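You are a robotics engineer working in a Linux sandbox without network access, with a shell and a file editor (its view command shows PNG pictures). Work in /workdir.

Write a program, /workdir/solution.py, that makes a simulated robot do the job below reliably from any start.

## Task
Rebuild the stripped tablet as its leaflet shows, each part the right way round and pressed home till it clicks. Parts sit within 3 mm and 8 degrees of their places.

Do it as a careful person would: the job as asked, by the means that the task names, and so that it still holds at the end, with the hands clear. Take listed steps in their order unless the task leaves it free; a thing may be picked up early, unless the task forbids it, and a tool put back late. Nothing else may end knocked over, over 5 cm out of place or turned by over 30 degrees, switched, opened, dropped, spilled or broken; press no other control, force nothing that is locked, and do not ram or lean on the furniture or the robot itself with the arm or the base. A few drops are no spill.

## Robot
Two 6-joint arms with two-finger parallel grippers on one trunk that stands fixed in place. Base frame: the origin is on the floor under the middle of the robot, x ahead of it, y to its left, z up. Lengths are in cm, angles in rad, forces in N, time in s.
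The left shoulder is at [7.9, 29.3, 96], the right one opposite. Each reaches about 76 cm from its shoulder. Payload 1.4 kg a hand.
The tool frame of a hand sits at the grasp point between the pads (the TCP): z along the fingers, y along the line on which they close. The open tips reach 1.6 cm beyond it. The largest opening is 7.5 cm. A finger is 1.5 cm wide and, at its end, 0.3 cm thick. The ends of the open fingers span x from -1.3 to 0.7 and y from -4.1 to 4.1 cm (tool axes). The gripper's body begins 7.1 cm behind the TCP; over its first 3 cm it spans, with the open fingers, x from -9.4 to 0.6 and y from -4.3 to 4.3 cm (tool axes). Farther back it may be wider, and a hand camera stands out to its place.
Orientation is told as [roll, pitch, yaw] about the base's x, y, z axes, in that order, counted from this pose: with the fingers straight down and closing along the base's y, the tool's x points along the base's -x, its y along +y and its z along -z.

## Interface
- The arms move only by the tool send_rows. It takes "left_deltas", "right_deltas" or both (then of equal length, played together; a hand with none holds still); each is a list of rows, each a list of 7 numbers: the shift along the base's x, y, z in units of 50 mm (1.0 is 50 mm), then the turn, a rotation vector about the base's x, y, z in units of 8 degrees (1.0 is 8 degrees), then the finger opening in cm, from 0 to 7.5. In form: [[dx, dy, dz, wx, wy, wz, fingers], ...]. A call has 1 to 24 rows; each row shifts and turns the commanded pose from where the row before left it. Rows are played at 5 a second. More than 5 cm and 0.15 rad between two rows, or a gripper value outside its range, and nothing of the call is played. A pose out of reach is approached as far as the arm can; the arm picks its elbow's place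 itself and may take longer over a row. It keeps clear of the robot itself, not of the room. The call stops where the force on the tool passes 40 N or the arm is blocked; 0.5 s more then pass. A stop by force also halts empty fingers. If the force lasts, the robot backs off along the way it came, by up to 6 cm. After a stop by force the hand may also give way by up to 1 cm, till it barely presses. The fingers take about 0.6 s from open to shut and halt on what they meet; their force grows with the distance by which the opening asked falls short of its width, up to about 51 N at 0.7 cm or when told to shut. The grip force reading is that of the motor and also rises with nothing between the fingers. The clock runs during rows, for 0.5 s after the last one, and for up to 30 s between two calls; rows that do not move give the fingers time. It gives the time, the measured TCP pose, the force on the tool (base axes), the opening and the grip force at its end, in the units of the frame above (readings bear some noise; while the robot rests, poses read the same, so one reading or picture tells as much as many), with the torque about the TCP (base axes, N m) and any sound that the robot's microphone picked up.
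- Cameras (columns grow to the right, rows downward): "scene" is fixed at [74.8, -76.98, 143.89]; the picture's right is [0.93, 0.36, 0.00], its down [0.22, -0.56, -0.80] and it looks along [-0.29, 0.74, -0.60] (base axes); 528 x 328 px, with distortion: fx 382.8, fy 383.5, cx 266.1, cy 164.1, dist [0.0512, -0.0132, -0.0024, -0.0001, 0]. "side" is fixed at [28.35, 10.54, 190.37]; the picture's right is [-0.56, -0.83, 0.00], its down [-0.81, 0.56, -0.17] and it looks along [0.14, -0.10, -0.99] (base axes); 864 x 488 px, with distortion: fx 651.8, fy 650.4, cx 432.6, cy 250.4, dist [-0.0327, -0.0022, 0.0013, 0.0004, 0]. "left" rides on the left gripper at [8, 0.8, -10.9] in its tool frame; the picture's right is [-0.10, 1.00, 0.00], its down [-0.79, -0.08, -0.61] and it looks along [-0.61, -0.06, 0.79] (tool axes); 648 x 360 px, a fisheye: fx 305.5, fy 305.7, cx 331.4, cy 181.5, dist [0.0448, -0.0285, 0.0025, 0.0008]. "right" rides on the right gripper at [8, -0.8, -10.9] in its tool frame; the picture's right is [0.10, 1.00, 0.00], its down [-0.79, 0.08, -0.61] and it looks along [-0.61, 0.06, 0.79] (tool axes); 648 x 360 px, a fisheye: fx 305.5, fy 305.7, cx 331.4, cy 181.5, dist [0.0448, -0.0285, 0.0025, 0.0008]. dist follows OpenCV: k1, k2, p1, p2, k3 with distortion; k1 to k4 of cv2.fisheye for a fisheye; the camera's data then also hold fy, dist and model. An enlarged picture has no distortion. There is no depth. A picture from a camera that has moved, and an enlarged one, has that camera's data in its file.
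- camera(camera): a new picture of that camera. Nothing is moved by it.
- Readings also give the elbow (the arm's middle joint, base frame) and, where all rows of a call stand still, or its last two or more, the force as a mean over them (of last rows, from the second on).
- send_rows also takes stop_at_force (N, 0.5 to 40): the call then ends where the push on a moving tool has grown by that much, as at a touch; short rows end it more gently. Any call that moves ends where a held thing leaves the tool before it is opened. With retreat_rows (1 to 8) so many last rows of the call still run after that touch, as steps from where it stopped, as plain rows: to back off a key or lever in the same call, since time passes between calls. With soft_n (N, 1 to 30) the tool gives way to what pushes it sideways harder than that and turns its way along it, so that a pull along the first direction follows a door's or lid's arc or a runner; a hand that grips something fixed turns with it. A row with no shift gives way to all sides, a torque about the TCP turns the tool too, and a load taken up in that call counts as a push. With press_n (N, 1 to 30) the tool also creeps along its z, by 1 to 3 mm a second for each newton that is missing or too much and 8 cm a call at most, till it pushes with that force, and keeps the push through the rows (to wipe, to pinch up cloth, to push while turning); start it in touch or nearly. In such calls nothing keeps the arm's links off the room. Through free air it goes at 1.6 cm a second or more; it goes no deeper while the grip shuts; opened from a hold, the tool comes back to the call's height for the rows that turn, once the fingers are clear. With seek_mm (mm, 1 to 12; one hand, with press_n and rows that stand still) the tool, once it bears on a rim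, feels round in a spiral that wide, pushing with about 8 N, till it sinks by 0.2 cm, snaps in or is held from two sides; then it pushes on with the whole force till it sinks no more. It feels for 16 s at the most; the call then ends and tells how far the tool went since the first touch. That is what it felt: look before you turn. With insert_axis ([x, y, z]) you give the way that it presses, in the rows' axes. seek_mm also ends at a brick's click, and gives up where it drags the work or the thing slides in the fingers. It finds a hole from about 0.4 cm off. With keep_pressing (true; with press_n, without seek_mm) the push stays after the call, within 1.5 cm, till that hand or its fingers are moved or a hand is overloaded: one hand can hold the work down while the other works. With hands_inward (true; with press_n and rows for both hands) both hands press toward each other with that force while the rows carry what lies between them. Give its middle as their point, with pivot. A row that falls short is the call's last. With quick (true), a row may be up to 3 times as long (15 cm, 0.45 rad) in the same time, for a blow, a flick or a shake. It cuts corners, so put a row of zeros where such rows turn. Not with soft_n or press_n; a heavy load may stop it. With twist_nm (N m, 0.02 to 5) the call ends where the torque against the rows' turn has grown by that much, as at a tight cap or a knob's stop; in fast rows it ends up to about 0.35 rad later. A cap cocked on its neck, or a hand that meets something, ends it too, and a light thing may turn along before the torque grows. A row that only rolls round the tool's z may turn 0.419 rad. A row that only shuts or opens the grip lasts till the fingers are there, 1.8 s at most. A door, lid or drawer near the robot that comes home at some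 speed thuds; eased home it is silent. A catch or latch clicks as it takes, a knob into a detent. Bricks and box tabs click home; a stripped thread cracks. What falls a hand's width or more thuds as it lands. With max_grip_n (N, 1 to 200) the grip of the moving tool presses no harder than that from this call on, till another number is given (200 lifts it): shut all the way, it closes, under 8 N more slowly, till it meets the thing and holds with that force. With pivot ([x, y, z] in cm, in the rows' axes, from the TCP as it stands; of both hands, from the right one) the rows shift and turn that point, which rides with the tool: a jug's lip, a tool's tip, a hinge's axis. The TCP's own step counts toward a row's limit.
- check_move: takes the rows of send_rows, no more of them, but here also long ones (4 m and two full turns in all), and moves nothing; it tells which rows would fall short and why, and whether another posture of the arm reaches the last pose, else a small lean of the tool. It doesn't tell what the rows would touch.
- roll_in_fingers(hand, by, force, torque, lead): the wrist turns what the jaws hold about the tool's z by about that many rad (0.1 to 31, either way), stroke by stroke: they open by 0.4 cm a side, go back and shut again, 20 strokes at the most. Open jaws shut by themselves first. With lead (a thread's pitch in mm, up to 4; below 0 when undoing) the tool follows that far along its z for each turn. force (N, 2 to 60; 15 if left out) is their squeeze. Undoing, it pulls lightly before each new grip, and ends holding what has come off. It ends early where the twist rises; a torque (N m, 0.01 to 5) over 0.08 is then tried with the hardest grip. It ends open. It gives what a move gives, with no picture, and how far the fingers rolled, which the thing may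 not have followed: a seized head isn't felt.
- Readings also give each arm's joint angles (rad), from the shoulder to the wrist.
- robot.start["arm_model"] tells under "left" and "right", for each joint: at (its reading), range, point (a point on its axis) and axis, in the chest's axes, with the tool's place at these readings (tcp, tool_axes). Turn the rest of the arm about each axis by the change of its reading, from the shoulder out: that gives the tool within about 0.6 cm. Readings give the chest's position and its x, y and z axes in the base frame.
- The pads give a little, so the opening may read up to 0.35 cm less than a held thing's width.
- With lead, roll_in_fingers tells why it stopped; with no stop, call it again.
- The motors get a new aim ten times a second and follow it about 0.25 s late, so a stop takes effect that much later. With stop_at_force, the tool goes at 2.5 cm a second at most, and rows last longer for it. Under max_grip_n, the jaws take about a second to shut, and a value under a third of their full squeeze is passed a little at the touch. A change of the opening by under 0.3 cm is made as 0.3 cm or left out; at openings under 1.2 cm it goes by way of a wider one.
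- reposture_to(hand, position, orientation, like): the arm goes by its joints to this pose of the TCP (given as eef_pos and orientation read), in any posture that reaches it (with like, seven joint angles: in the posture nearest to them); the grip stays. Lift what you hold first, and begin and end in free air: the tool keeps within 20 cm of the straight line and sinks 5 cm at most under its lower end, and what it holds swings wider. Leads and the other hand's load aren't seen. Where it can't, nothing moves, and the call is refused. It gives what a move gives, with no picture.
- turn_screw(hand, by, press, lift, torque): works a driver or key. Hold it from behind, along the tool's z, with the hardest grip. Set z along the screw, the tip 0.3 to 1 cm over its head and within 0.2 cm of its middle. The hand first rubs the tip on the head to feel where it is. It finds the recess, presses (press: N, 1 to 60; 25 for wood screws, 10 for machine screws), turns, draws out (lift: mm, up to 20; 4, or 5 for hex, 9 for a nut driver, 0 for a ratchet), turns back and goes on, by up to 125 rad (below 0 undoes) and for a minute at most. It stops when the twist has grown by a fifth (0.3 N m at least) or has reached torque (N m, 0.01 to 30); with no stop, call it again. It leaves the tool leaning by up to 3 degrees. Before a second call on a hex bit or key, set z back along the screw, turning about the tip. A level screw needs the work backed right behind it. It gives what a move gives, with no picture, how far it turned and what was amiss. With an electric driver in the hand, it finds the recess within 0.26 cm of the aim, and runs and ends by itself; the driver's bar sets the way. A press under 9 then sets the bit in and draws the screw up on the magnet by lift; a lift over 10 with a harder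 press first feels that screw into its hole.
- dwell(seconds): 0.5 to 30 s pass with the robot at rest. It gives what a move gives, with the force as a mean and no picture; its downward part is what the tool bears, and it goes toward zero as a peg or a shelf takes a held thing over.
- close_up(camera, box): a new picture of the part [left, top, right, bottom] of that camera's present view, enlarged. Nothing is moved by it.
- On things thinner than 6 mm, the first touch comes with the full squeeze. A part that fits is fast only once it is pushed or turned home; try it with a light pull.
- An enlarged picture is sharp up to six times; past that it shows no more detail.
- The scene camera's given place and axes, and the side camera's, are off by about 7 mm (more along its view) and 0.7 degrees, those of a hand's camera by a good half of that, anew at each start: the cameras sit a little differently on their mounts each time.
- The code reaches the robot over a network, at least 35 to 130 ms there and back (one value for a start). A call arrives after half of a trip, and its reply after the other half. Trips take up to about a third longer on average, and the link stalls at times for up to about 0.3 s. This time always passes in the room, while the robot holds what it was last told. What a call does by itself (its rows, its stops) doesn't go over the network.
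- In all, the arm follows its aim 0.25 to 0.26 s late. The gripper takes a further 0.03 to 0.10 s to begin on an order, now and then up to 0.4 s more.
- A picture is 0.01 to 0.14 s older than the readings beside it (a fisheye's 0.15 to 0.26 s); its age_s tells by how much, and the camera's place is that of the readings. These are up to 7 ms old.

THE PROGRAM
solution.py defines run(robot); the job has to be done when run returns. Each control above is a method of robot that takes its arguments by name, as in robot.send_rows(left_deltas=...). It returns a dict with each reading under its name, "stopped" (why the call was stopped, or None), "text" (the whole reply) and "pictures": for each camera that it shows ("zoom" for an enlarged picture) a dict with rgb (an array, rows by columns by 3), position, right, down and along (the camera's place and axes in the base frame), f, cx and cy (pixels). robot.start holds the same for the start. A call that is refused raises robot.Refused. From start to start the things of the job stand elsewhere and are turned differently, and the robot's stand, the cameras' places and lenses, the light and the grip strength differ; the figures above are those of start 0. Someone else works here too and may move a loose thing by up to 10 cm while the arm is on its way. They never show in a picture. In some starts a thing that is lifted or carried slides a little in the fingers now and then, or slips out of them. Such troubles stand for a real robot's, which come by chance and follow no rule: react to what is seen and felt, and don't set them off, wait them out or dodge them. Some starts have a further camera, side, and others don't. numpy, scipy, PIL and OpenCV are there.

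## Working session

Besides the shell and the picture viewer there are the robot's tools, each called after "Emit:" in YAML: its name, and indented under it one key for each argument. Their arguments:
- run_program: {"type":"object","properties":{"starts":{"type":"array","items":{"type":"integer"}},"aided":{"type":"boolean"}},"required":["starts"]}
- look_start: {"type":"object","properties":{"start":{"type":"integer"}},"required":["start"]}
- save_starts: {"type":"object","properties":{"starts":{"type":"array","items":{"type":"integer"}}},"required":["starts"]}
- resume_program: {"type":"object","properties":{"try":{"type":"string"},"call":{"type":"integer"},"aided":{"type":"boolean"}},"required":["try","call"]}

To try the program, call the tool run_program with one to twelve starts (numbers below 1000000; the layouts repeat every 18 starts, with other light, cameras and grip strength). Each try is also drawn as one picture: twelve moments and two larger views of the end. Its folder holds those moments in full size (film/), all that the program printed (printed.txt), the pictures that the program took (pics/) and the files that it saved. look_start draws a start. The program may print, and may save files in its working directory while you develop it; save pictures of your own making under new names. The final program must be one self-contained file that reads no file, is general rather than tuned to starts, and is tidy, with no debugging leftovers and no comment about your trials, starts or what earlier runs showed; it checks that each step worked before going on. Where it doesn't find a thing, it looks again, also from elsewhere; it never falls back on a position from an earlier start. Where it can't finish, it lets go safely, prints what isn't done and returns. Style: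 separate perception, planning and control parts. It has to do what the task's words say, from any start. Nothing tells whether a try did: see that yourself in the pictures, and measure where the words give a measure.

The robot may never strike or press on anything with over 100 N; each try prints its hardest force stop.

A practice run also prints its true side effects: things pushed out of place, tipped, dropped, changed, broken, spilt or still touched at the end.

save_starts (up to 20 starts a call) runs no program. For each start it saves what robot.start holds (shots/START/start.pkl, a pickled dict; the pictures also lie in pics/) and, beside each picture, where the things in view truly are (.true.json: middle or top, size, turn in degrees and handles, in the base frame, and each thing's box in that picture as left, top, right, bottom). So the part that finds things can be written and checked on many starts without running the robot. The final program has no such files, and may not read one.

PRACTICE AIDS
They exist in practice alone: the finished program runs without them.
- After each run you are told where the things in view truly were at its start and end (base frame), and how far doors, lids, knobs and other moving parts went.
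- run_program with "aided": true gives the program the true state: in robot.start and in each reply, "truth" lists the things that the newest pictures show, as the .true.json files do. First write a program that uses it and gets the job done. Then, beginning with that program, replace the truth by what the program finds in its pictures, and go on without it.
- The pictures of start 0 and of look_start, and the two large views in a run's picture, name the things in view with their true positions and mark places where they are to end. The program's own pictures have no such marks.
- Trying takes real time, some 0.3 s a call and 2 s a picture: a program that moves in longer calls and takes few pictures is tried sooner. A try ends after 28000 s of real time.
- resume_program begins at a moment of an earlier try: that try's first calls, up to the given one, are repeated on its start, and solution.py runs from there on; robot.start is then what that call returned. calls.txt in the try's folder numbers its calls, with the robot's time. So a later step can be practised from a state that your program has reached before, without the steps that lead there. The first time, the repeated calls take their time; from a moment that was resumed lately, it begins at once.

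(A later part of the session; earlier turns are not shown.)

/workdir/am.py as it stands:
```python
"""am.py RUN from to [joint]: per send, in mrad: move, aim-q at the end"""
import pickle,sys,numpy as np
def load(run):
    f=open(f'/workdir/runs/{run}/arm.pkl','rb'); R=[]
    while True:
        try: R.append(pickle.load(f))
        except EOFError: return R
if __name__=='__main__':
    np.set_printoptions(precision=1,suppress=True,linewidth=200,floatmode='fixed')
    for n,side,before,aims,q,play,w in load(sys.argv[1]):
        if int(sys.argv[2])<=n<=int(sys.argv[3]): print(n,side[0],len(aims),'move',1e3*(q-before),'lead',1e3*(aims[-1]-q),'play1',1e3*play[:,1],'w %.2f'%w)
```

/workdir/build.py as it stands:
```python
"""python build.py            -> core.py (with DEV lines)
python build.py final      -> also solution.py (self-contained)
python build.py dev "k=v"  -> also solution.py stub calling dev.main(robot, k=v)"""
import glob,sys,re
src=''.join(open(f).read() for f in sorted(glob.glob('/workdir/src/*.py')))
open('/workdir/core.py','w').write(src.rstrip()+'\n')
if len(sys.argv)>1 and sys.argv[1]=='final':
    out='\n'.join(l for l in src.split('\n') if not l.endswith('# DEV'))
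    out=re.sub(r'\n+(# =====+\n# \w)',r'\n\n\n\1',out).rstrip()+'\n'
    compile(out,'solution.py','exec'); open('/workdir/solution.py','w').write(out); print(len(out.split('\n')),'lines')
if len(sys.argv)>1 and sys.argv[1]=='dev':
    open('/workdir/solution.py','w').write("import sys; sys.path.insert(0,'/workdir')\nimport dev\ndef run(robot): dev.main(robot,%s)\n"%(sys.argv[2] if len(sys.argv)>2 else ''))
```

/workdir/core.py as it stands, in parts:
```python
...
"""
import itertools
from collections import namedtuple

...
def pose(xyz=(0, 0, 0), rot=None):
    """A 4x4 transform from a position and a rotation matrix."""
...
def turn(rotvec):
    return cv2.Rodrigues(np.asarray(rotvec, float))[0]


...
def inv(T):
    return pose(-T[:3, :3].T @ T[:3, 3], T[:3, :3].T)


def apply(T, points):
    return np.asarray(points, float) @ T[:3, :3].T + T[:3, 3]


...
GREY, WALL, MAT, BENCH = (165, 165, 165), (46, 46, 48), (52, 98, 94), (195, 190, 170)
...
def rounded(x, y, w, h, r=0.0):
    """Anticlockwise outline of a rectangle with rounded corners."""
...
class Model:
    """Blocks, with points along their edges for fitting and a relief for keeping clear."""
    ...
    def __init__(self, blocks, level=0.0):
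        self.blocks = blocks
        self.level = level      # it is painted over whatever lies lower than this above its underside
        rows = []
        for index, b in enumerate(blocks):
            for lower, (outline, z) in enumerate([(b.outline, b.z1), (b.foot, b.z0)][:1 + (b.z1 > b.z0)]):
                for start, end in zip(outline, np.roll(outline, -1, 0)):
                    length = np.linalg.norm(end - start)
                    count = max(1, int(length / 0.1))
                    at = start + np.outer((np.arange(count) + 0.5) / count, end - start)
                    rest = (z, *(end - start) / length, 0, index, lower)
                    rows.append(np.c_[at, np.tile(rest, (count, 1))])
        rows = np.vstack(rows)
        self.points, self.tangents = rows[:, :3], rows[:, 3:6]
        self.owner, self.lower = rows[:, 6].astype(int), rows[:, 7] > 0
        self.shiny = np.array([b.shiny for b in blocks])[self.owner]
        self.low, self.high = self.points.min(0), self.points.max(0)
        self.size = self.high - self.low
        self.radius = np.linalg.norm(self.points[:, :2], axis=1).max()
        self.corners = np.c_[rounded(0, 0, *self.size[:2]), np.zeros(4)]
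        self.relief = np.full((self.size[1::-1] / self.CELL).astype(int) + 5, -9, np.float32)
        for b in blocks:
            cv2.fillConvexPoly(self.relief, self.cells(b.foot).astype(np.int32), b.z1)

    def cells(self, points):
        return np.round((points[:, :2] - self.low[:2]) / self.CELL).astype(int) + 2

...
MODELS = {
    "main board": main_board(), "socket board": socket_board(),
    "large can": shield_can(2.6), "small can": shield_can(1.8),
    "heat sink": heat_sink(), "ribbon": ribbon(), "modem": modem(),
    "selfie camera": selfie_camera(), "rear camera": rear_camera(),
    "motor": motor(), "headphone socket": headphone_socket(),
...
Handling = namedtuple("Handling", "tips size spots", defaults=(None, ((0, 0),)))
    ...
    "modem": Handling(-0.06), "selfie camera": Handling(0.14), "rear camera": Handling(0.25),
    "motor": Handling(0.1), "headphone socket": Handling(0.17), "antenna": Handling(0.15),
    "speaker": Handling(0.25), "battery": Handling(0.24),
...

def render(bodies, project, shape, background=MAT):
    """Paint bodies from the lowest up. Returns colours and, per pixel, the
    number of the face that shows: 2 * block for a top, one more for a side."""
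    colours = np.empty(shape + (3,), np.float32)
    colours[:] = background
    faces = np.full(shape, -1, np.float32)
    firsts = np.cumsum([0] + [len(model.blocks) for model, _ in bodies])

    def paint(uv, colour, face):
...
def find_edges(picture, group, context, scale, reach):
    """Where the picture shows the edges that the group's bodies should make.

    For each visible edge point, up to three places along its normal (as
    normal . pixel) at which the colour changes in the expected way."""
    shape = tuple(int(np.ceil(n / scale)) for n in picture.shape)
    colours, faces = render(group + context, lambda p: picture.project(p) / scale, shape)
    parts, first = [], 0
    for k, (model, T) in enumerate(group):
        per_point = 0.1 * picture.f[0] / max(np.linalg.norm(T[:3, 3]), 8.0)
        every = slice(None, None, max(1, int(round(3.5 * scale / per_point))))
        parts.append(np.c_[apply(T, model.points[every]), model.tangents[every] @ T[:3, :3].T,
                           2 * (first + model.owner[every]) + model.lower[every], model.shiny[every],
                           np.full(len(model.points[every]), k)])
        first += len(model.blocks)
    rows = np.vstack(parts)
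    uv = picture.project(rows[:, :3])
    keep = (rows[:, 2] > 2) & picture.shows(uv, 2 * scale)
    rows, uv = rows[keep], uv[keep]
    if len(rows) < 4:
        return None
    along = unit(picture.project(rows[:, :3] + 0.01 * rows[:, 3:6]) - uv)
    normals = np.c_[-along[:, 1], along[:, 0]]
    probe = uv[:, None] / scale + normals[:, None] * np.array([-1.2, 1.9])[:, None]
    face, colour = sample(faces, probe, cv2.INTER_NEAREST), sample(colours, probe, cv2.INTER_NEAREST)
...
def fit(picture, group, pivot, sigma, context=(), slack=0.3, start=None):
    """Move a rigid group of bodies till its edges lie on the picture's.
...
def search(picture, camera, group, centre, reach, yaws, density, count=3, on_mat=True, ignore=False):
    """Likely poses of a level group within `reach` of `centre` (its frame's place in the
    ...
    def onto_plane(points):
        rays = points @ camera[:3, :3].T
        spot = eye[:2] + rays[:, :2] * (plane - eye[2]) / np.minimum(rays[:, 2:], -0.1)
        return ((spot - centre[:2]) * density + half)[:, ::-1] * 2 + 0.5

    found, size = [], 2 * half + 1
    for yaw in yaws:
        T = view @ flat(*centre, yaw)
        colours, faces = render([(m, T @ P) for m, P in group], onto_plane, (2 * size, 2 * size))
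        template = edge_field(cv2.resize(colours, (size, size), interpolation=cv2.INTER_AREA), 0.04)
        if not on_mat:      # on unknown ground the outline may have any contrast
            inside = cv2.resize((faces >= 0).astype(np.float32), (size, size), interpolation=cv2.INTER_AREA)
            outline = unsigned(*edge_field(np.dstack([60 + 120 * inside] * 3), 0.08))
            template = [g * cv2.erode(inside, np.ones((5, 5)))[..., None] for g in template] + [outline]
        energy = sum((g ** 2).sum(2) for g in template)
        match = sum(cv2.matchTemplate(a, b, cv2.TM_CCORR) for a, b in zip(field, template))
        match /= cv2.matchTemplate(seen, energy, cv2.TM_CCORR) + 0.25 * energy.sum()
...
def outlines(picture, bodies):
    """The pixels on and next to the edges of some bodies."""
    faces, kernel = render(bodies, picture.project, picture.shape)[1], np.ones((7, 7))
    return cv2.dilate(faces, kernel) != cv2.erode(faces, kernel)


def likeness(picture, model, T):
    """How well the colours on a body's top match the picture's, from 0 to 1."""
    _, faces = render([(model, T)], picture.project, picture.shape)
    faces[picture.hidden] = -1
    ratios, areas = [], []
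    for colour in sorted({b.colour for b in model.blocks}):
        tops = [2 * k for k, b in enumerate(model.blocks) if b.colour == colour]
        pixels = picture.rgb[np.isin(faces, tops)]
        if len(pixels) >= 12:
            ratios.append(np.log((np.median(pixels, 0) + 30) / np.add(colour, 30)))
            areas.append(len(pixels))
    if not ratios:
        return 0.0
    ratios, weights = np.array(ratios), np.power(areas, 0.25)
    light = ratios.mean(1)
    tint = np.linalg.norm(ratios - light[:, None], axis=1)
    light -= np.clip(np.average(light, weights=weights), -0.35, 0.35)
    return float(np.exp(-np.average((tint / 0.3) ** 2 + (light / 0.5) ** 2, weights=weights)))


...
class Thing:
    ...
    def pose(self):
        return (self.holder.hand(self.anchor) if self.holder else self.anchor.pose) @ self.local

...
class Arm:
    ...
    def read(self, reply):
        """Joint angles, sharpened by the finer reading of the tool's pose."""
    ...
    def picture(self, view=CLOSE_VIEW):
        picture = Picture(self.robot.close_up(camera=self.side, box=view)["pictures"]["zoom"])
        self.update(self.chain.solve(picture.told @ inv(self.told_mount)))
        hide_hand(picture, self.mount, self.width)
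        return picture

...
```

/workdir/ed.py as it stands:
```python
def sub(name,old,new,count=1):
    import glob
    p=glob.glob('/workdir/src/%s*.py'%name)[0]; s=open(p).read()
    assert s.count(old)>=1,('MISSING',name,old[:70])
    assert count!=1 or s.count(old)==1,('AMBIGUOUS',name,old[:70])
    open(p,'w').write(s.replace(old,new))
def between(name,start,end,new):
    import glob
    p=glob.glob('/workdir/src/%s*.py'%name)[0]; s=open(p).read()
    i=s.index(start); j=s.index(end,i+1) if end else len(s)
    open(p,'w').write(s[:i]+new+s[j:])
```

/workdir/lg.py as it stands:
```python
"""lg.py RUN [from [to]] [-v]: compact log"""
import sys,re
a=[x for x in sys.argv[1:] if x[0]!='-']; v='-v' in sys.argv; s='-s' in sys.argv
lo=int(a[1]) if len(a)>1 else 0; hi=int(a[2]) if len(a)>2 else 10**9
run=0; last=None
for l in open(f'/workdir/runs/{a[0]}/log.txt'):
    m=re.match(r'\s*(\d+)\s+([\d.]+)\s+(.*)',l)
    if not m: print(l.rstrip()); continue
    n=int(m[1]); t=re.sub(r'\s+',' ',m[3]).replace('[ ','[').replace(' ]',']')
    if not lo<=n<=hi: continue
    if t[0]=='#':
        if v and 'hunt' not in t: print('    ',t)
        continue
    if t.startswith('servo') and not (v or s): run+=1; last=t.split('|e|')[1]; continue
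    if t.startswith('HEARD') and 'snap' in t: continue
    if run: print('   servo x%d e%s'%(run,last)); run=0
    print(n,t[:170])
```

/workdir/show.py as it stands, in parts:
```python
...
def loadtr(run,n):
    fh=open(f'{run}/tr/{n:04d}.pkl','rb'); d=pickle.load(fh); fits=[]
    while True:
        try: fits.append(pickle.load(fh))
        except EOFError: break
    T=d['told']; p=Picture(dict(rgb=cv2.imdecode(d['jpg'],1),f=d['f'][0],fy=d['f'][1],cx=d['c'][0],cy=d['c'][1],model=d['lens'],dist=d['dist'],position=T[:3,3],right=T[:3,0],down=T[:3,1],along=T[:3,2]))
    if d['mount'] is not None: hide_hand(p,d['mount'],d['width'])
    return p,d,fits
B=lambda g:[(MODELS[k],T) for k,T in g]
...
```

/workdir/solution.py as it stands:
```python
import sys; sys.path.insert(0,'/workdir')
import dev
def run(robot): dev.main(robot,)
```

```bash
cd /workdir && python lg.py 026_start53 125 235 | head -50; python lg.py 026_start53 409 800 | head -80
```

```text
125 SETBACK the shell or a tray has moved
125 shell at [0.432 -7.045 0. 0. 0. 0.]
125 CHECKPOINT 125 == fit main board pics 52 real 183s cpu 34s
125 route right cost 0.6 + 0.2 pitch 20 at [0.25 -0. -0.12] w 4.0 open 4.5 6.0 final tilt 0.00
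   servo x2 e 0.5
136 closed w 3.91 tips at [0.289 0.002 -0.399]
140 STOPPED send_rows stopped in row 14 (right hand): the held thing left the tool; the commanded pose is now the measured one
142 SETBACK stopped in row 14 (right hand): the held thing left the tool; the commanded pose is now the measured one
142 SETBACK the main board is not in the fingers
148 found main board 0.87 [52.468 -6.164 74.837] yaw -89 tilt 7
148 route right cost 0.6 + 0.3 pitch 20 at [0.25 -0. -0.12] w 4.0 open 4.5 6.0 final tilt 0.00
   servo x2 e 0.5
159 closed w 3.91 tips at [0.214 0.002 0.162]
160 STOPPED send_rows stopped in row 4 (right hand): the held thing left the tool; the commanded pose is now the measured one
162 SETBACK stopped in row 4 (right hand): the held thing left the tool; the commanded pose is now the measured one
162 SETBACK the main board is not in the fingers
168 found main board 0.86 [52.596 -6.145 74.841] yaw -89 tilt 7
168 route right cost 0.6 + 0.3 pitch 20 at [0.25 -0. -0.12] w 4.0 open 4.5 6.0 final tilt 0.00
   servo x2 e 0.4
178 STOPPED send_rows stopped in row 1 (right hand): the held thing left the tool; the commanded pose is now the measured one
180 SETBACK stopped in row 1 (right hand): the held thing left the tool; the commanded pose is now the measured one
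180 route right cost 0.6 + 0.3 pitch 20 at [0.25 -0. -0.12] w 4.0 open 4.5 6.0 final tilt 0.00
   servo x2 e 1.0
191 closed w 3.91 tips at [0.224 -0.001 0.038]
   servo x7 e 0.9
215 landed [-0.021 -0.016 0.097 0.004 -0.004 -0.] gap 0.07 drop 0.00
220 lies [-0.018 -0.008 0. 0. 0. 0.]
   servo x1 e 1.0
230 pushed 12 lag 7.5 tip [0.231 -0.25 0.211]
231 pushed 18 lag 10.5 tip [0.246 -0.258 0.083]
235 DONE main board [-0.015 0.021 0. 0. 0. 0.002] TRUE tablet main board [51.8, -2.7, 74.7] yaw -91.0 tilt 0 z [74.6, 74.9]
235 CHECKPOINT 235 == fit socket board pics 83 real 313s cpu 45s
235 route right cost 0.3 + 0.1 pitch 10 at [0.4 -0. -0.12] w 1.6 open 2.1 3.6 final tilt 0.00
409 DONE small can [0.008 0.01 0. 0. 0. 0.002] TRUE small shield can [52.4, -4.5, 75.0] yaw -91.0 tilt 0 z [74.8, 75.1]
409 CHECKPOINT 409 == fit heat sink pics 131 real 510s cpu 54s
409 route right cost 0.9 + 0.1 pitch 20 at [-0. -0.25 -0.12] w 5.6 open 6.1 7.5 final tilt 0.00
   servo x3 e 1.2
421 closed w 5.54 tips at [0.026 -0.032 -0.232]
425 STOPPED send_rows stopped in row 6 (right hand): the held thing left the tool; the commanded pose is now the measured one
427 SETBACK stopped in row 6 (right hand): the held thing left the tool; the commanded pose is now the measured one
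427 SETBACK the heat sink is not in the fingers
433 found heat sink 0.97 [42.14 -37.998 74.906] yaw -90 tilt 20
433 route right cost 0.9 + 0.1 pitch 20 at [-0. -0.25 -0.12] w 5.6 open 6.1 7.5 final tilt 0.00
   servo x6 e 2.7
461 SETBACK the work is not where it was
461 haul 1.0 against 20.9 [0.521 2.954 0.]
461 slide heat sink right spot [1.5 -0. 0.14] shift [0.521 2.954 0.] pitch 0
   servo x15 e 4.6
498 went [0.661 3.688 -0.032] hand turned [0.016 -0.008 -0.002] lag [0.013 -0.003 0.02 -0.021 -0.031 0.016]
502 dragged to [46.586 -37.547 75.22] yaw -100 tilt 6
502 route right cost 1.0 + 0.2 pitch 20 at [1.15 -0. -0.12] w 2.2 open 2.7 4.2 final tilt 0.00
505 SETBACK the heat sink has moved
505 haul 0.8 against 21.1 [2.819 -1.026 0.]
505 slide heat sink right spot [-1.5 -0. 0.14] shift [2.819 -1.026 0.] pitch 0
   servo x5 e 3.2
523 JUMP [0.433 -0.011 -0.047 -0.001 0.016 0.001] [0.091 0.091 0.091 0.005 0.005 0.005]
   servo x3 e 7.0
529 JUMP [0.508 -0.115 -0.042 -0. 0.014 -0.003] [0.11 0.11 0.111 0.006 0.006 0.005]
529 SETBACK the work is not where it was
529 route right cost 0.9 + 0.1 pitch 20 at [-0. -0.25 -0.12] w 5.6 open 6.1 7.5 final tilt 0.00
534 JUMP [-0.505 0.089 -0.175 -0.003 -0.002 0.002] [0.115 0.116 0.113 0.006 0.005 0.005]
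   servo x2 e 1.2
544 SETBACK the fingers missed the heat sink
544 route right cost 0.9 + 0.1 pitch 20 at [-0. -0.25 -0.12] w 5.6 open 6.1 7.5 final tilt 0.00
547 SETBACK the heat sink has moved
547 haul 1.0 against 20.9 [-0.521 -2.954 0.]
547 slide heat sink right spot [1.5 -0. 0.14] shift [-0.521 -2.954 0.] pitch 0
   servo x1 e 0.7
557 went [-0.611 -3.251 -0.039] hand turned [-0.007 0.001 0.002] lag [-0.021 -0.004 0.023 -0.034 0.048 -0.023]
561 dragged to [51.11 -33.997 74.629] yaw -95 tilt 1
561 route right cost 0.9 + 0.1 pitch 20 at [-0. -0.25 -0.12] w 5.6 open 6.1 7.5 final tilt 0.00
   servo x2 e 0.5
572 closed w 5.54 tips at [0.111 -0.627 0.38]
573 STOPPED send_rows stopped in row 5 (right hand): the held thing left the tool; the commanded pose is now the measured one
575 SETBACK stopped in row 5 (right hand): the held thing left the tool; the commanded pose is now the measured one
575 SETBACK the heat sink is not in the fingers
587 found heat sink 0.58 [51.428 -34.061 74.637] yaw -95 tilt 10
587 route right cost 0.9 + 0.1 pitch 20 at [-0. -0.25 -0.12] w 5.6 open 6.1 7.5 final tilt 0.00
   servo x7 e 3.6
606 JUMP [-0.357 -0.037 -0.071 0.005 -0.014 0.001] [0.111 0.111 0.11 0.005 0.005 0.005]
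   servo x4 e 1.2
619 SETBACK the fingers missed the heat sink
619 route right cost 0.9 + 0.1 pitch 20 at [-0. -0.25 -0.12] w 5.6 open 6.1 7.5 final tilt 0.00
622 SETBACK the heat sink has moved
622 haul 1.0 against 20.9 [-0.521 -2.954 0.]
622 slide heat sink right spot [-1.5 -0. 0.14] shift [-0.521 -2.954 0.] pitch 0
   servo x1 e 0.7
631 went [-0.689 -3.37 -0.043] hand turned [-0.005 0.003 0.] lag [-0.02 -0.005 0.025 -0.022 0.049 -0.019]
635 dragged to [50.545 -39.807 74.629] yaw -95 tilt 1
```

```bash
cd /workdir && python show.py 026_start40 cp 251 252 253 254 && cp v/a.png v/b.png && python show.py 026_start40 c 251 252 253 && cp v/a.png v/c.png && python show.py 026_start40 fp 254 255 256 && python - <<'E'
import cv2,numpy as np
a=[cv2.imread('/workdir/v/%s.png'%n) for n in 'bca']
w=1500
a=[cv2.resize(x,(w,int(x.shape[0]*w/x.shape[1]))) if x.shape[1]>w else np.pad(x,((0,0),(0,w-x.shape[1]),(0,0))) for x in a]
cv2.imwrite('/workdir/v/a.png',np.vstack(a))
E
```

```text
(no output)
```

View /workdir/v/a.png

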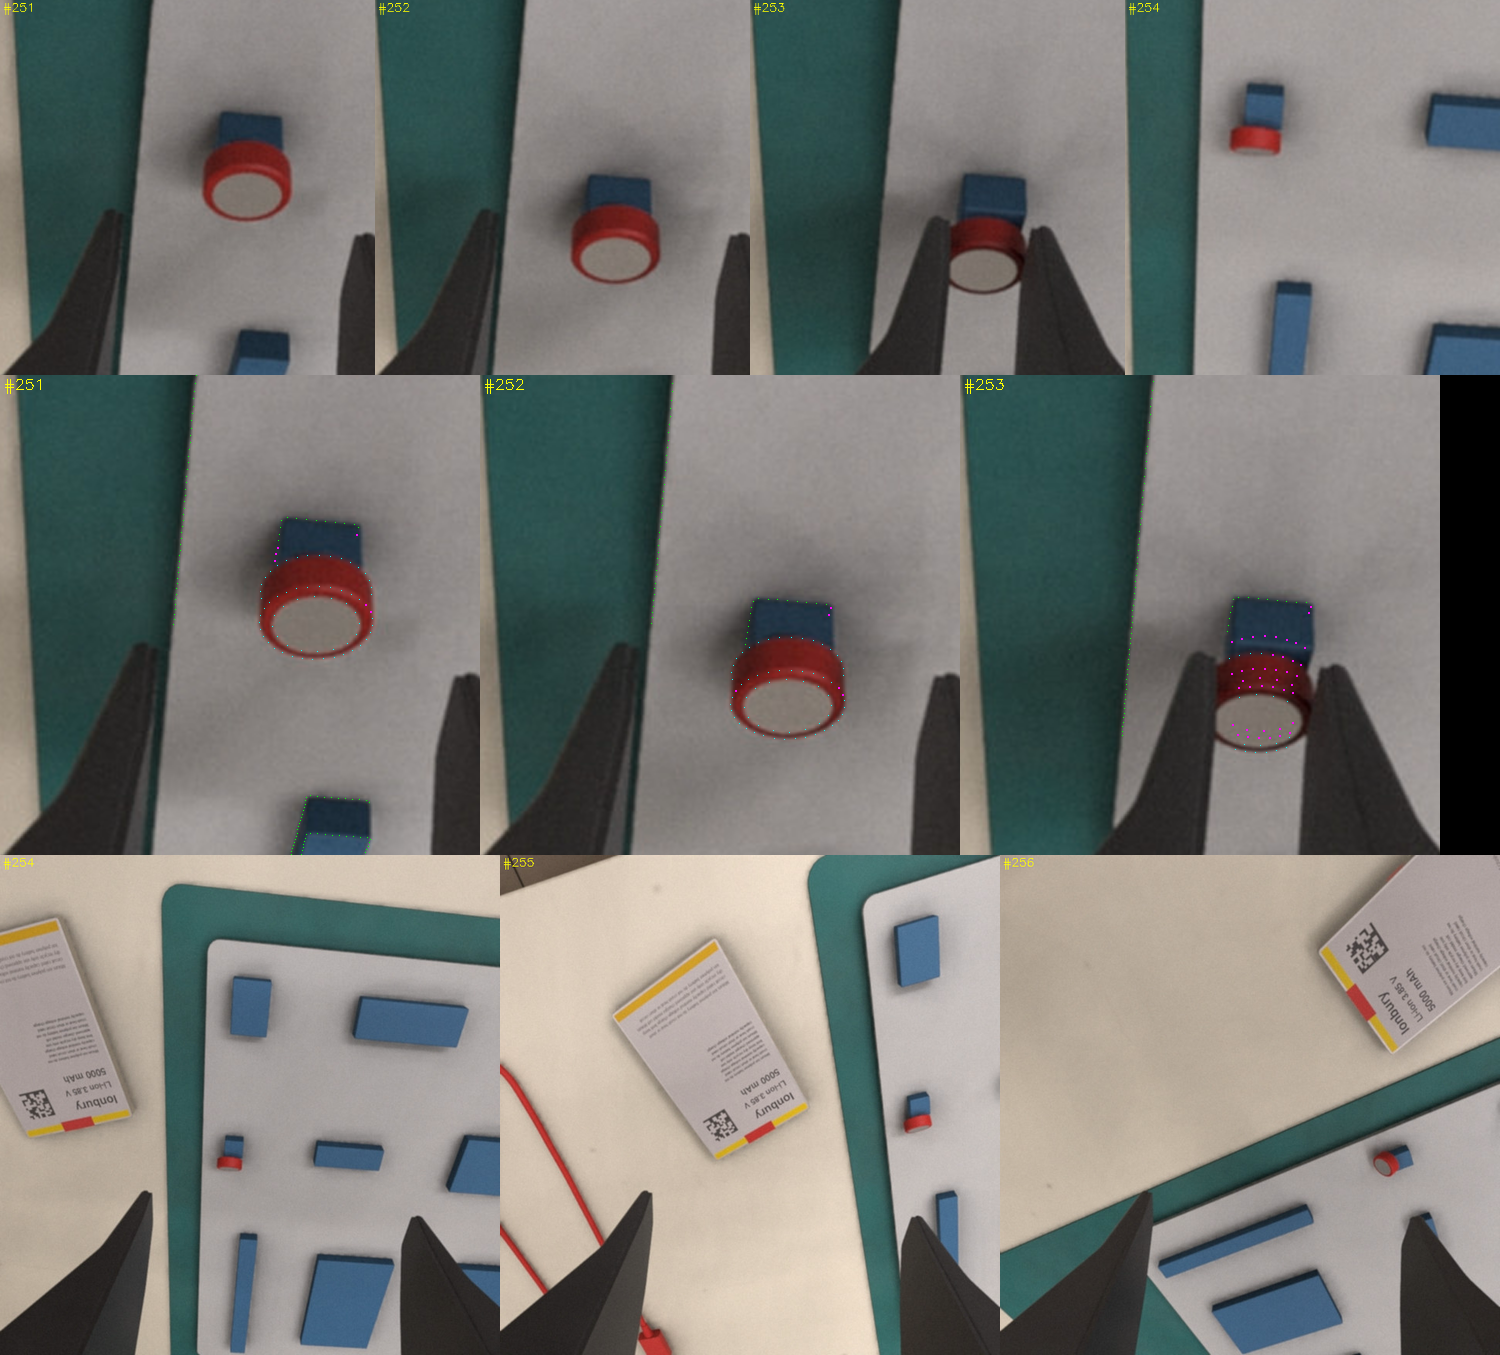

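```bash
cd /workdir && for d in runs/0*; do [ -f $d/log.txt ] && python - $d <<'E'
import sys,re
d=sys.argv[1]; L=open(d+'/log.txt').read().split('\n')
part='';closed='';n=0;route=''
out=[]
for l in L:
    if '== ' in l: part=re.sub(r' pics.*','',l.split('== ')[1])[:18]
    if 'closed w' in l: closed=re.sub(r'\s+',' ',l.strip()); n+=1
    if ' route ' in l: route=re.search(r'pitch -?\d+',l)[0] if 'pitch' in l else ''
    if 'STOPPED' in l and 'left the tool' in l: out.append('  DROP %s | %s | %s | %s'%(l.split()[0]+' '+re.search(r'row \d+',l)[0],part,route,closed))
    if 'SLID' in l: out.append('  slid %s | %s'%(re.sub(r'\s+',' ',l),part))
if n>=3 or out: print(d,n,'grips'); [print(o) for o in out]
E
done
```

```text
runs/018_start10 8 grips
runs/018_start3 18 grips
  DROP 141 row 1 | clear battery [ 36 | pitch 10 | 128 202.0 closed w 0.00 tips at [1.921 1.092 0.477]
runs/019_start1 13 grips
  DROP 330 row 3 | fit large can | pitch 10 | 329 447.8 closed w 2.08 tips at [0.017 0.004 0.129]
  DROP 571 row 1 | fit small can | pitch 10 | 570 722.4 closed w 1.68 tips at [ 0.002 -0.49 0.145]
runs/019_start10 6 grips
runs/019_start3 16 grips
  slid  532 697.9 SLID [ 0.019 0.096 -0.007 0.111 0.004 0.017] | fit selfie camera
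runs/019_start7 8 grips
runs/020_start10 22 grips
  DROP 191 row 6 | fit large can | pitch 20 | 188 247.2 closed w 2.11 tips at [-0.254 0.01 -0.018]
  DROP 848 row 5 | fit speaker | pitch 0 | 847 1067.6 closed w 1.93 tips at [-0.007 -0.767 0.195]
runs/020_start19 7 grips
runs/020_start25 3 grips
runs/020_start28 8 grips
  slid  348 453.2 SLID [ 0.018 0.071 -0.198 -0.004 0.011 0.004] | fit battery
runs/020_start3 25 grips
  slid  461 582.1 SLID [ 0.003 -0.026 -0.145 0.001 -0.001 -0.006] | fit ribbon
  slid  586 726.8 SLID [ 0.007 -0.066 -0.062 0.078 -0.03 -0.016] | fit selfie camera
  slid 1133 1369.0 SLID [-0.002 0.048 -0.14 0.075 -0.003 -0.002] | fit battery
runs/020_start7 6 grips
runs/022_start19 3 grips
runs/025_start24 4 grips
runs/025_start38 6 grips
runs/026_start40 13 grips
  DROP 883 row 4 | fit motor | pitch 20 | 882 1005.0 closed w 1.16 tips at [ 0.007 -0.76 0.092]
runs/026_start47 17 grips
runs/026_start49 26 grips
  slid  578 728.2 SLID [-0.166 0.461 -0.318 0.121 -0.008 -0.014] | fit heat sink
  slid  590 743.0 SLID [ 0.016 0.386 -0.217 -0.077 -0.024 -0.03 ] | fit heat sink
runs/026_start53 9 grips
  DROP 140 row 14 | fit main board | pitch 20 | 136 173.7 closed w 3.91 tips at [ 0.289 0.002 -0.399]
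  DROP 160 row 4 | fit main board | pitch 20 | 159 205.7 closed w 3.91 tips at [0.214 0.002 0.162]
  DROP 178 row 1 | fit main board | pitch 20 | 159 205.7 closed w 3.91 tips at [0.214 0.002 0.162]
  DROP 425 row 6 | fit heat sink | pitch 20 | 421 503.0 closed w 5.54 tips at [ 0.026 -0.032 -0.232]
  DROP 573 row 5 | fit heat sink | pitch 20 | 572 686.3 closed w 5.54 tips at [ 0.111 -0.627 0.38 ]
runs/026_start54 8 grips
runs/026_start56 27 grips
  slid  712 804.7 SLID [-0.002 0.067 -0.166 -0.01 0.002 0.001] | fit modem
  DROP 1387 row 6 | fit battery | pitch 28 | 1383 1564.5 closed w 5.52 tips at [-0.004 -0.108 0.041]
```

```bash
cd /workdir && python lg.py 026_start53 427 470 -v | head -60 | cut -c1-110; python lg.py 026_start53 561 625 -v | grep -v sight | cut -c1-110
```

```text
427 SETBACK stopped in row 6 (right hand): the held thing left the tool; the commanded pose is now the measure
427 SETBACK the heat sink is not in the fingers
     #113 sight 0.77 947
     #114 sight 0.77 1269
433 found heat sink 0.97 [42.14 -37.998 74.906] yaw -90 tilt 20
433 route right cost 0.9 + 0.1 pitch 20 at [-0. -0.25 -0.12] w 5.6 open 6.1 7.5 final tilt 0.00
     #115 sight 0.77 871
     #115 measure heat sink 0.97 403
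     #116 sight 0.90 840
     #116 measure heat sink 0.90 385
438 servo [0.082 0.137 0.02 -0.026 -0.006] z 0.10 |e| 1.5
     #117 sight 0.95 799
     #117 measure heat sink 0.90 389
440 servo [-0.142 -0.081 0.009 0. 0.001] z -0.25 |e| 0.9
     #118 sight 0.89 732
     #118 measure heat sink 0.93 395
443 servo [-0.267 -0.067 0.013 0.006 0.003] z 0.30 |e| 0.9
     #119 sight 0.94 715
     #119 measure heat sink 0.91 393
446 servo [-0.046 -0.024 0.021 -0.012 0.008] z 0.43 |e| 0.5
     #120 sight 0.92 658
     #120 measure heat sink 0.92 393
450 servo [0.579 0.091 0.012 -0.058 0.001] z 0.64 |e| 2.0
     #121 sight 0.90 678
     #121 measure heat sink 0.92 395
456 servo [0.74 0.165 0.002 -0.085 -0.006] z 0.94 |e| 2.7
     #122 sight 0.83 630
     #122 measure heat sink 0.92 382
461 SETBACK the work is not where it was
461 haul 1.0 against 20.9 [0.521 2.954 0.]
461 slide heat sink right spot [1.5 -0. 0.14] shift [0.521 2.954 0.] pitch 0
     #123 sight 0.94 807
     #123 measure heat sink 0.28 107
     #123 measure heat sink 0.24 95
466 servo [1.025 -1.519 0. -0.012 0.002] z -0.17 |e| 5.2
     #124 sight 0.92 872
     #124 measure heat sink 0.89 311
468 servo [1.084 -0.53 0.048 0.005 -0.012] z -0.16 |e| 3.5
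     #125 sight 0.94 895
     #125 measure heat sink 0.89 306
470 servo [1.281 -0.492 0.049 0.004 -0.031] z -0.02 |e| 4.0
     #156 measure heat sink 0.66 207
     #156 measure heat sink 0.66 208
561 dragged to [51.11 -33.997 74.629] yaw -95 tilt 1
561 route right cost 0.9 + 0.1 pitch 20 at [-0. -0.25 -0.12] w 5.6 open 6.1 7.5 final tilt 0.00
     #157 measure heat sink 0.88 314
     #158 measure heat sink 0.98 421
566 servo [0.354 -0.082 -0.012 -0.027 0.004] z 0.05 |e| 2.1
     #159 measure heat sink 0.97 417
568 servo [-0.056 0.013 -0.003 -0.011 0.003] z 0.10 |e| 0.5
     #160 measure heat sink 0.94 367
572 closed w 5.54 tips at [0.111 -0.627 0.38]
573 STOPPED send_rows stopped in row 5 (right hand): the held thing left the tool; the commanded pose is now t
575 SETBACK stopped in row 5 (right hand): the held thing left the tool; the commanded pose is now the measure
575 SETBACK the heat sink is not in the fingers
587 found heat sink 0.58 [51.428 -34.061 74.637] yaw -95 tilt 10
587 route right cost 0.9 + 0.1 pitch 20 at [-0. -0.25 -0.12] w 5.6 open 6.1 7.5 final tilt 0.00
     #165 measure heat sink 0.59 240
     #165 measure heat sink 0.58 239
     #166 measure heat sink 0.60 257
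     #166 measure heat sink 0.59 254
592 servo [0.227 0.044 -0.025 0.009 0.029] z 0.15 |e| 1.7
     #167 measure heat sink 0.54 232
     #167 measure heat sink 0.55 235
594 servo [-0.275 -0.008 -0.036 0.023 -0.028] z 0.16 |e| 2.2
     #168 measure heat sink 0.56 240
     #168 measure heat sink 0.55 238
596 servo [0.132 -0.036 -0.014 -0.017 -0.041] z 0.05 |e| 1.5
     #169 measure heat sink 0.55 236
     #169 measure heat sink 0.55 237
598 servo [0.258 0.063 -0.009 -0.029 -0.005] z 0.09 |e| 1.8
     #170 measure heat sink 0.67 285
     #170 measure heat sink 0.67 279
600 servo [0.284 0.117 0.025 -0.067 0.014] z 0.12 |e| 3.1
     #171 measure heat sink 0.58 242
     #171 measure heat sink 0.58 246
602 servo [0.122 0.022 0.026 -0.072 0.023] z -0.06 |e| 3.0
     #172 measure heat sink 0.68 291
     #172 measure heat sink 0.68 291
604 servo [0.414 -0.116 0.038 0.06 0.043] z 0.03 |e| 3.6
606 JUMP [-0.357 -0.037 -0.071 0.005 -0.014 0.001] [0.111 0.111 0.11 0.005 0.005 0.005]
     #173 measure heat sink 0.56 238
     #173 measure heat sink 0.56 239
606 servo [-0.518 0.017 -0.064 0.044 -0.023] z 0.12 |e| 3.9
     #174 measure heat sink 0.54 232
     #174 measure heat sink 0.53 229
608 servo [0.126 -0.279 -0.027 -0.007 -0.03] z 0.04 |e| 2.0
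     #175 measure heat sink 0.56 237
     #175 measure heat sink 0.56 240
610 servo [0.334 -0.016 -0.015 -0.042 -0.018] z 0.08 |e| 2.4
     #176 measure heat sink 0.52 225
     #176 measure heat sink 0.53 226
612 servo [0.085 -0.062 -0.02 -0.022 -0.006] z 0.07 |e| 1.2
619 SETBACK the fingers missed the heat sink
619 route right cost 0.9 + 0.1 pitch 20 at [-0. -0.25 -0.12] w 5.6 open 6.1 7.5 final tilt 0.00
     #177 measure heat sink 0.37 157
     #177 measure heat sink 0.46 199
622 SETBACK the heat sink has moved
622 haul 1.0 against 20.9 [-0.521 -2.954 0.]
622 slide heat sink right spot [-1.5 -0. 0.14] shift [-0.521 -2.954 0.] pitch 0
```

```bash
cd /workdir && python show.py 026_start53 m 115 118 120 122 124 159 160 165 170 176
```

```text
(no output)
```

View /workdir/v/a.png

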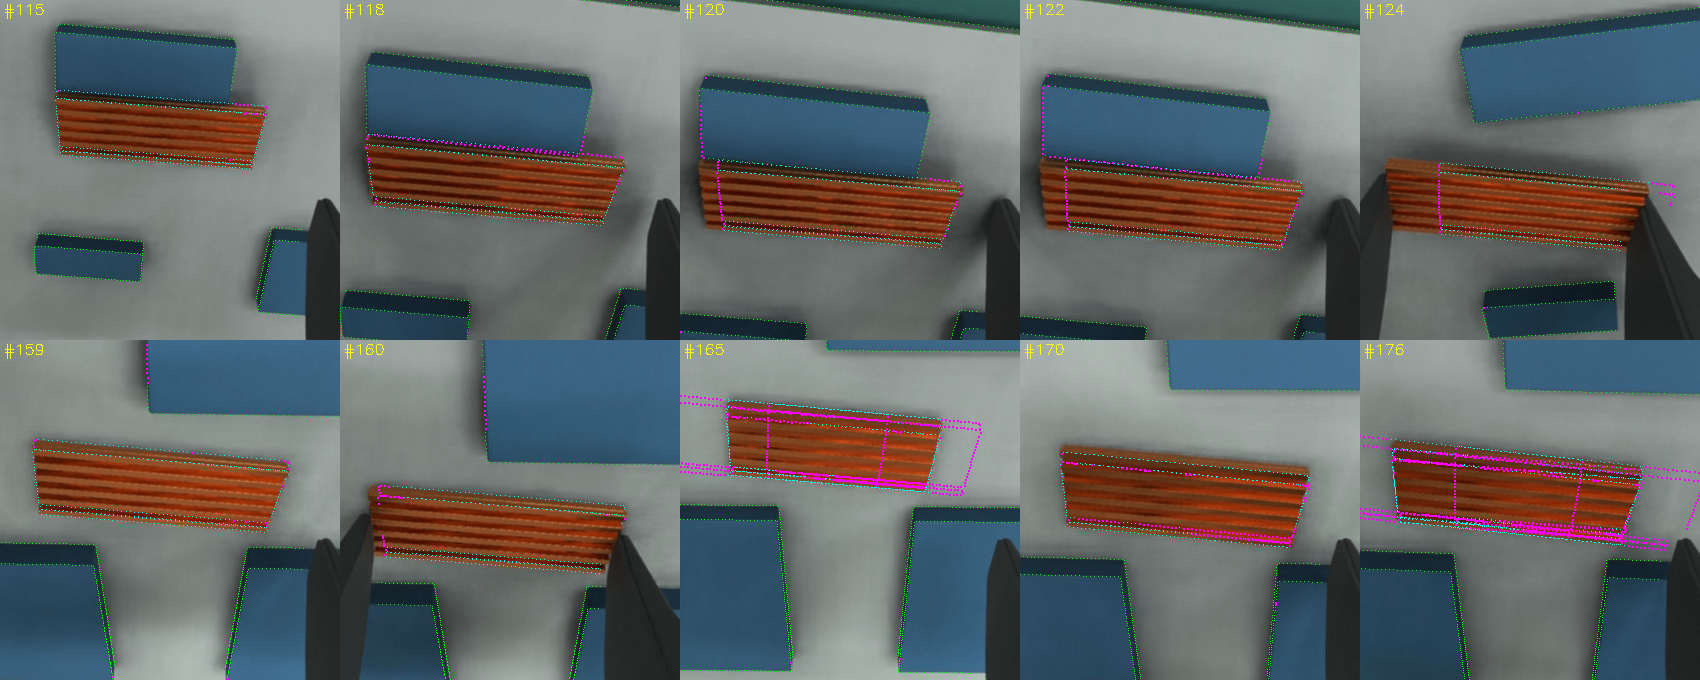

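```bash
cd /workdir && awk '$1>=703 && $1<=765' runs/026_start40/log.txt | grep -v "#" | cut -c1-120; python am.py 026_start40 705 722 2>/dev/null | cut -c1-200 | head -30
```

```text
 703  824.6    closed w 1.29 tips at [-0.008 -0.502  0.252]
 711  835.0       servo [ 0.253  0.046 -0.002 -0.019  0.   ] z -0.22 |e| 5.2
 714  837.2       servo [ 0.136  0.009 -0.002 -0.009 -0.   ] z -0.49 |e| 2.8
 718  842.5    HEARD heard: pop
 720  843.3       servo [ 0.182 -0.015 -0.    -0.01  -0.005] z 1.06 |e| 3.7
 723  846.1       servo [ 0.148 -0.013 -0.001 -0.009 -0.006] z 0.32 |e| 3.0
 726  848.3       servo [ 0.107 -0.009  0.    -0.009 -0.007] z 0.36 |e| 2.2
 729  850.7       servo [-0.027  0.02  -0.    -0.004 -0.004] z -0.38 |e| 0.7
 734  855.4       servo [-0.133  0.031  0.001 -0.002 -0.006] z 0.14 |e| 2.8
 736  856.6       servo [ 0.34  -0.089 -0.005 -0.009 -0.   ] z 0.17 |e| 7.1
 738  858.2       servo [ 0.01  -0.024 -0.002 -0.008 -0.001] z 0.17 |e| 0.6
 741  860.8    landed [-0.011 -0.163  0.106 -0.007  0.001  0.011] gap 0.10 drop 0.00
 746  865.6       servo [ 0.191 -0.035 -0.001 -0.008 -0.008] z 0.44 |e| 3.9
 750  869.2       servo [ 0.2   -0.041 -0.001 -0.009 -0.009] z 0.27 |e| 4.1
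 753  871.4       servo [ 0.199 -0.045 -0.001 -0.009 -0.009] z 0.26 |e| 4.1
 756  873.6       servo [ 0.199 -0.045 -0.001 -0.009 -0.009] z 0.25 |e| 4.1
 759  875.7       servo [ 0.197 -0.047 -0.001 -0.009 -0.009] z 0.24 |e| 4.1
 761  876.9       servo [-0.137 -0.022  0.     0.004 -0.003] z 0.24 |e| 2.8
 763  878.2       servo [ 0.028  0.009  0.003 -0.003  0.002] z 0.24 |e| 0.6
705 l 1 move [ 0.0  1.4  0.7 -0.8  0.0 -0.1] lead [-2.0 -6.5 -2.7 -0.3  0.7  0.4] play1 [27.8 38.0] w 1.29
707 l 16 move [ 686.8  460.3 -950.3  509.7   89.1  600.9] lead [  5.7  45.7 -49.5  34.3  16.7  16.2] play1 [27.8 38.0] w 1.29
708 l 4 move [  0.0  35.0  -3.3 -22.6  -0.3  -0.2] lead [ -2.2  28.5  -3.9 -22.4   3.3  -1.4] play1 [34.1 38.0] w 1.29
710 l 4 move [  0.0  49.3   7.4 -52.9   1.9   0.3] lead [ -3.4  18.4  27.6 -33.2   2.0  -2.0] play1 [32.1 38.0] w 1.29
712 l 3 move [ 0.0 -5.4  1.0  0.2  1.1 -0.3] lead [ -2.1 -37.2  -4.0  -0.9  -0.1   0.3] play1 [27.3 38.0] w 1.29
713 l 1 move [ 0.0  2.0  0.5 -1.7  0.2  0.4] lead [-2.1 -7.2 -3.6  1.0  0.9 -0.4] play1 [27.3 37.7] w 1.29
715 l 4 move [ 0.0 -3.5  0.4  0.6 -1.2  0.5] lead [ -2.1 -44.4  -3.5  -1.3   2.3  -0.5] play1 [27.3 37.7] w 1.29
716 l 3 move [ 0.0 -0.0 -1.5  1.0  1.5 -0.3] lead [ -2.1 -51.0  -1.5  -1.7  -0.5   0.3] play1 [27.3 37.7] w 1.29
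717 l 3 move [ 0.0 -1.4  1.6 -0.2 -0.1  0.2] lead [ -2.1 -56.1  -4.7  -0.5   1.1  -0.2] play1 [27.3 37.7] w 1.29
718 l 3 move [  0.0 -28.7  -3.4   1.2  -0.0   0.0] lead [ -2.1 -32.6   0.4  -1.9   1.1  -0.0] play1 [27.3 37.7] w 1.29
719 l 1 move [ 0.0  1.3  1.7 -1.1 -0.1 -0.4] lead [-2.1 -5.6 -4.8  0.4  1.1  0.4] play1 [27.3 36.0] w 1.29
721 l 6 move [ 0.0 17.9  1.8 -2.4 -0.4  0.1] lead [-2.1 31.0 -4.9  1.7  1.4 -0.2] play1 [27.3 36.0] w 1.29
722 l 1 move [ 0.0 -1.0 -5.0  1.8  0.6  0.1] lead [-2.1 -2.7  2.0 -2.5  0.5 -0.1] play1 [28.6 36.0] w 1.29
```

```bash
cd /workdir && cp -r src src_026 && cat > e16.py <<'E'
from ed import *
# ---- catalogue
sub('10','''        self.corners = np.c_[rounded(0, 0, *self.size[:2]), np.zeros(4)]
''','''        self.middle = np.array([0, 0, self.high[2] / 2])
        self.corners = np.c_[rounded(0, 0, *self.size[:2]), np.zeros(4)]
        solid = np.array([b.z1 > b.z0 for b in blocks])[self.owner]
        centres = np.array([b.outline.mean(0) for b in blocks])[self.owner]
        rim, inward = self.points[solid], np.c_[centres - self.points[:, :2], np.zeros(len(centres))][solid]
        self.skin = np.vstack([(rim + share * inward)[::stride] for share, stride in ((0, 2), (0.35, 3), (0.7, 5))])
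''')
sub('10','''    def cells(self, points):''','''    @functools.cached_property
    def underside(self):
        """The model without its print, turned over about its y axis."""
        return Model([b._replace(outline=b.foot[::-1] * (-1, 1), foot=b.outline[::-1] * (-1, 1), z0=-b.z1, z1=-b.z0)
                      for b in self.blocks[::-1] if b.z1 > b.z0], self.level)

    def cells(self, points):''')
sub('00','import itertools\n','import functools\nimport itertools\n')
sub('10','"motor": Handling(0.1)','"motor": Handling(0.0)')
# ---- vision
between('20','def render(','Edges = ','''def facing(model, T):
    """A body as the camera sees it: from below it shows its bare underside."""
    return (model, T) if inv(T)[2, 3] > 0.2 else (model.underside, T @ pose(rot=turn((0, np.pi, 0))))


def render(picture, bodies, project=None, shape=None):
    """Paint bodies from the lowest up, by default as the picture would show them. Returns colours
    and, per pixel, the number of the face that shows: 2 * block for a top, one more for a side."""
    project, shape = project or picture.project, shape or picture.shape
    bodies = [facing(*body) for body in bodies]
    colours = np.empty(shape + (3,), np.float32)
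    colours[:] = MAT
    faces = np.full(shape, -1, np.float32)
    firsts = np.cumsum([0] + [len(model.blocks) for model, _ in bodies])

    def paint(uv, colour, light, face):
        outline = np.round(np.clip(uv, -4000, 4000) * 16).astype(np.int32)
        cv2.fillConvexPoly(colours, outline, [light * value for value in colour], shift=4)
        cv2.fillConvexPoly(faces, outline, float(face), shift=4)

    up = min(bodies, key=lambda body: body[0].level)[1][:3, 2]
    for k in np.argsort([up @ T[:3, 3] + model.level for model, T in bodies], kind="stable"):
        model, T = bodies[k]
        shade = 0.45 * (picture.told[2, :3] @ T[:3, 2]) ** 2
        for index, b in enumerate(model.blocks, firsts[k]):
            n = len(b.outline)
            points = apply(T, np.c_[np.r_[b.outline, b.foot], np.repeat([b.z1, b.z0], n)])
            if points[:, 2].max() < 1:
                continue
            uv = project(points)
            if (uv.max(0) < 0).any() or (uv.min(0) > shape[::-1]).any():
                continue
            if b.z1 > b.z0:
                paint(cv2.convexHull(uv.astype(np.float32))[:, 0], b.colour, 1 - shade, 2 * index + 1)
            paint(uv[:n], b.colour, 0.55 + shade, 2 * index)
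    return colours, faces


def edge_points(model, T):
    """A body's edges as rows of point, tangent, face and whether it is shiny,
    with the two upright edges that bound a part as the camera sees it."""
    rows = np.c_[model.points, model.tangents, 2 * model.owner + model.lower, model.shiny]
    if model.level == 0:
        index = int(np.argmax([np.ptp(b.outline, axis=0).prod() * (b.z1 - b.z0) for b in model.blocks]))
        b, eye = model.blocks[index], complex(*inv(T)[:2, 3])
        bearings = np.angle(1 - b.outline @ (1, 1j) / eye)
        rows = np.vstack([rows] + [(*b.outline[corner], z, 0, 0, way, 2 * index + 1, b.shiny)
                                   for corner, way in ((bearings.argmin(), 1), (bearings.argmax(), -1))
                                   for z in np.arange(b.z0 + 0.08, b.z1 - 0.05, 0.08)])
    return np.c_[apply(T, rows[:, :3]), rows[:, 3:6] @ T[:3, :3].T, rows[:, 6:]]


''')
between('20','    colours, faces = render(group + context','    uv = picture.project(rows[:, :3])','''    colours, faces = render(picture, group + context, lambda p: picture.project(p) / scale, shape)
    parts, first = [], 0
    for k, (model, T) in enumerate(facing(*body) for body in group):
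        per_point = 0.1 * picture.f[0] / max(np.linalg.norm(T[:3, 3]), 8.0)
        rows = edge_points(model, T)[::max(1, int(round(3.5 * scale / per_point)))]
        rows[:, 6] += 2 * first
        parts.append(np.c_[rows, np.full(len(rows), k)])
        first += len(model.blocks)
    rows = np.vstack(parts)
''')
sub('20','render([(m, T @ P) for m, P in group], onto_plane','render(picture, [(m, T @ P) for m, P in group], onto_plane')
sub('20','render(bodies, picture.project, picture.shape)[1]','render(picture, bodies)[1]')
between('20','def likeness(','    if not ratios:','''def likeness(picture, model, T):
    """How well the colours on a body's upturned faces match the picture's, from 0 to 1."""
    model, T = facing(model, T)
    colours, faces = render(picture, [(model, T)])
    faces[picture.hidden] = -1
    sides = (0, 1) if abs(picture.told[2, :3] @ T[:3, 2]) < 0.8 else (0,)
    ratios, areas = [], []
    for colour, side in itertools.product(sorted({b.colour for b in model.blocks}), sides):
        where = np.isin(faces, [2 * k + side for k, b in enumerate(model.blocks) if b.colour == colour])
        if where.sum() >= 12:
            ratios.append(np.log((np.median(picture.rgb[where], 0) + 30) / (colours[where][0] + 30)))
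            areas.append(where.sum())
''')
E
python e16.py && python build.py && cat > t30.py <<'E'
from show import *
import time
# regression of edge counts with upright edges
for run,ns in (('026_start47',(319,320,323)),('026_start40',(251,253)),('026_start53',(115,120,159)),('026_start54',(159,))):
    for n in ns:
        p,d,fits=loadtr('runs/'+run,n)
        for tag,g,c,s in fits:
            if tag.startswith('meas'):
                t=time.time(); m=MODELS[g[0][0]]
                r=fit(p,[(m,np.eye(4))],g[0][1],(.1,.1,.03,.01,.01,.05),B(c),.2)
                e=find_edges(p,B(g),B(c),1,4); 
                print(run,n,tag,'old %.2f new %.2f %d'%(s,r.score,r.count),'like %.2f'%likeness(p,m,r.pose),'%.0f ms'%(1000*(time.time()-t)))
E
python t30.py; python show.py 026_start47 c 319 320 323 326;cp v/a.png v/b.png;  python show.py 026_start54 c 157 158 159 160; python -c "
import cv2,numpy as np
cv2.imwrite('v/a.png',np.vstack([cv2.imread('v/b.png'),cv2.imread('v/a.png')]))"
```

```text
026_start47 319 measure antenna old 0.95 new 0.97 195 like 0.93 81 ms
026_start47 320 measure antenna old 0.67 new 0.70 138 like 0.59 69 ms
026_start47 320 measure antenna old 0.67 new 0.70 138 like 0.59 62 ms
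026_start47 323 measure antenna old 0.58 new 0.59 87 like 0.23 67 ms
026_start47 323 measure antenna old 0.22 new 0.23 36 like 0.06 62 ms
026_start40 251 measure motor old 0.97 new 0.97 73 like 0.71 61 ms
026_start40 253 measure motor old 0.64 new 0.64 18 like 0.39 64 ms
026_start40 253 measure motor old 0.00 new 0.62 18 like 0.42 54 ms
026_start53 115 measure heat sink old 0.97 new 0.96 401 like 0.99 69 ms
026_start53 120 measure heat sink old 0.92 new 0.92 396 like 0.98 71 ms
026_start53 159 measure heat sink old 0.97 new 0.97 418 like 0.98 69 ms
026_start54 159 measure heat sink old 0.56 new 0.58 166 like 0.82 74 ms
026_start54 159 measure heat sink old 0.52 new 0.54 145 like 0.82 66 ms
```

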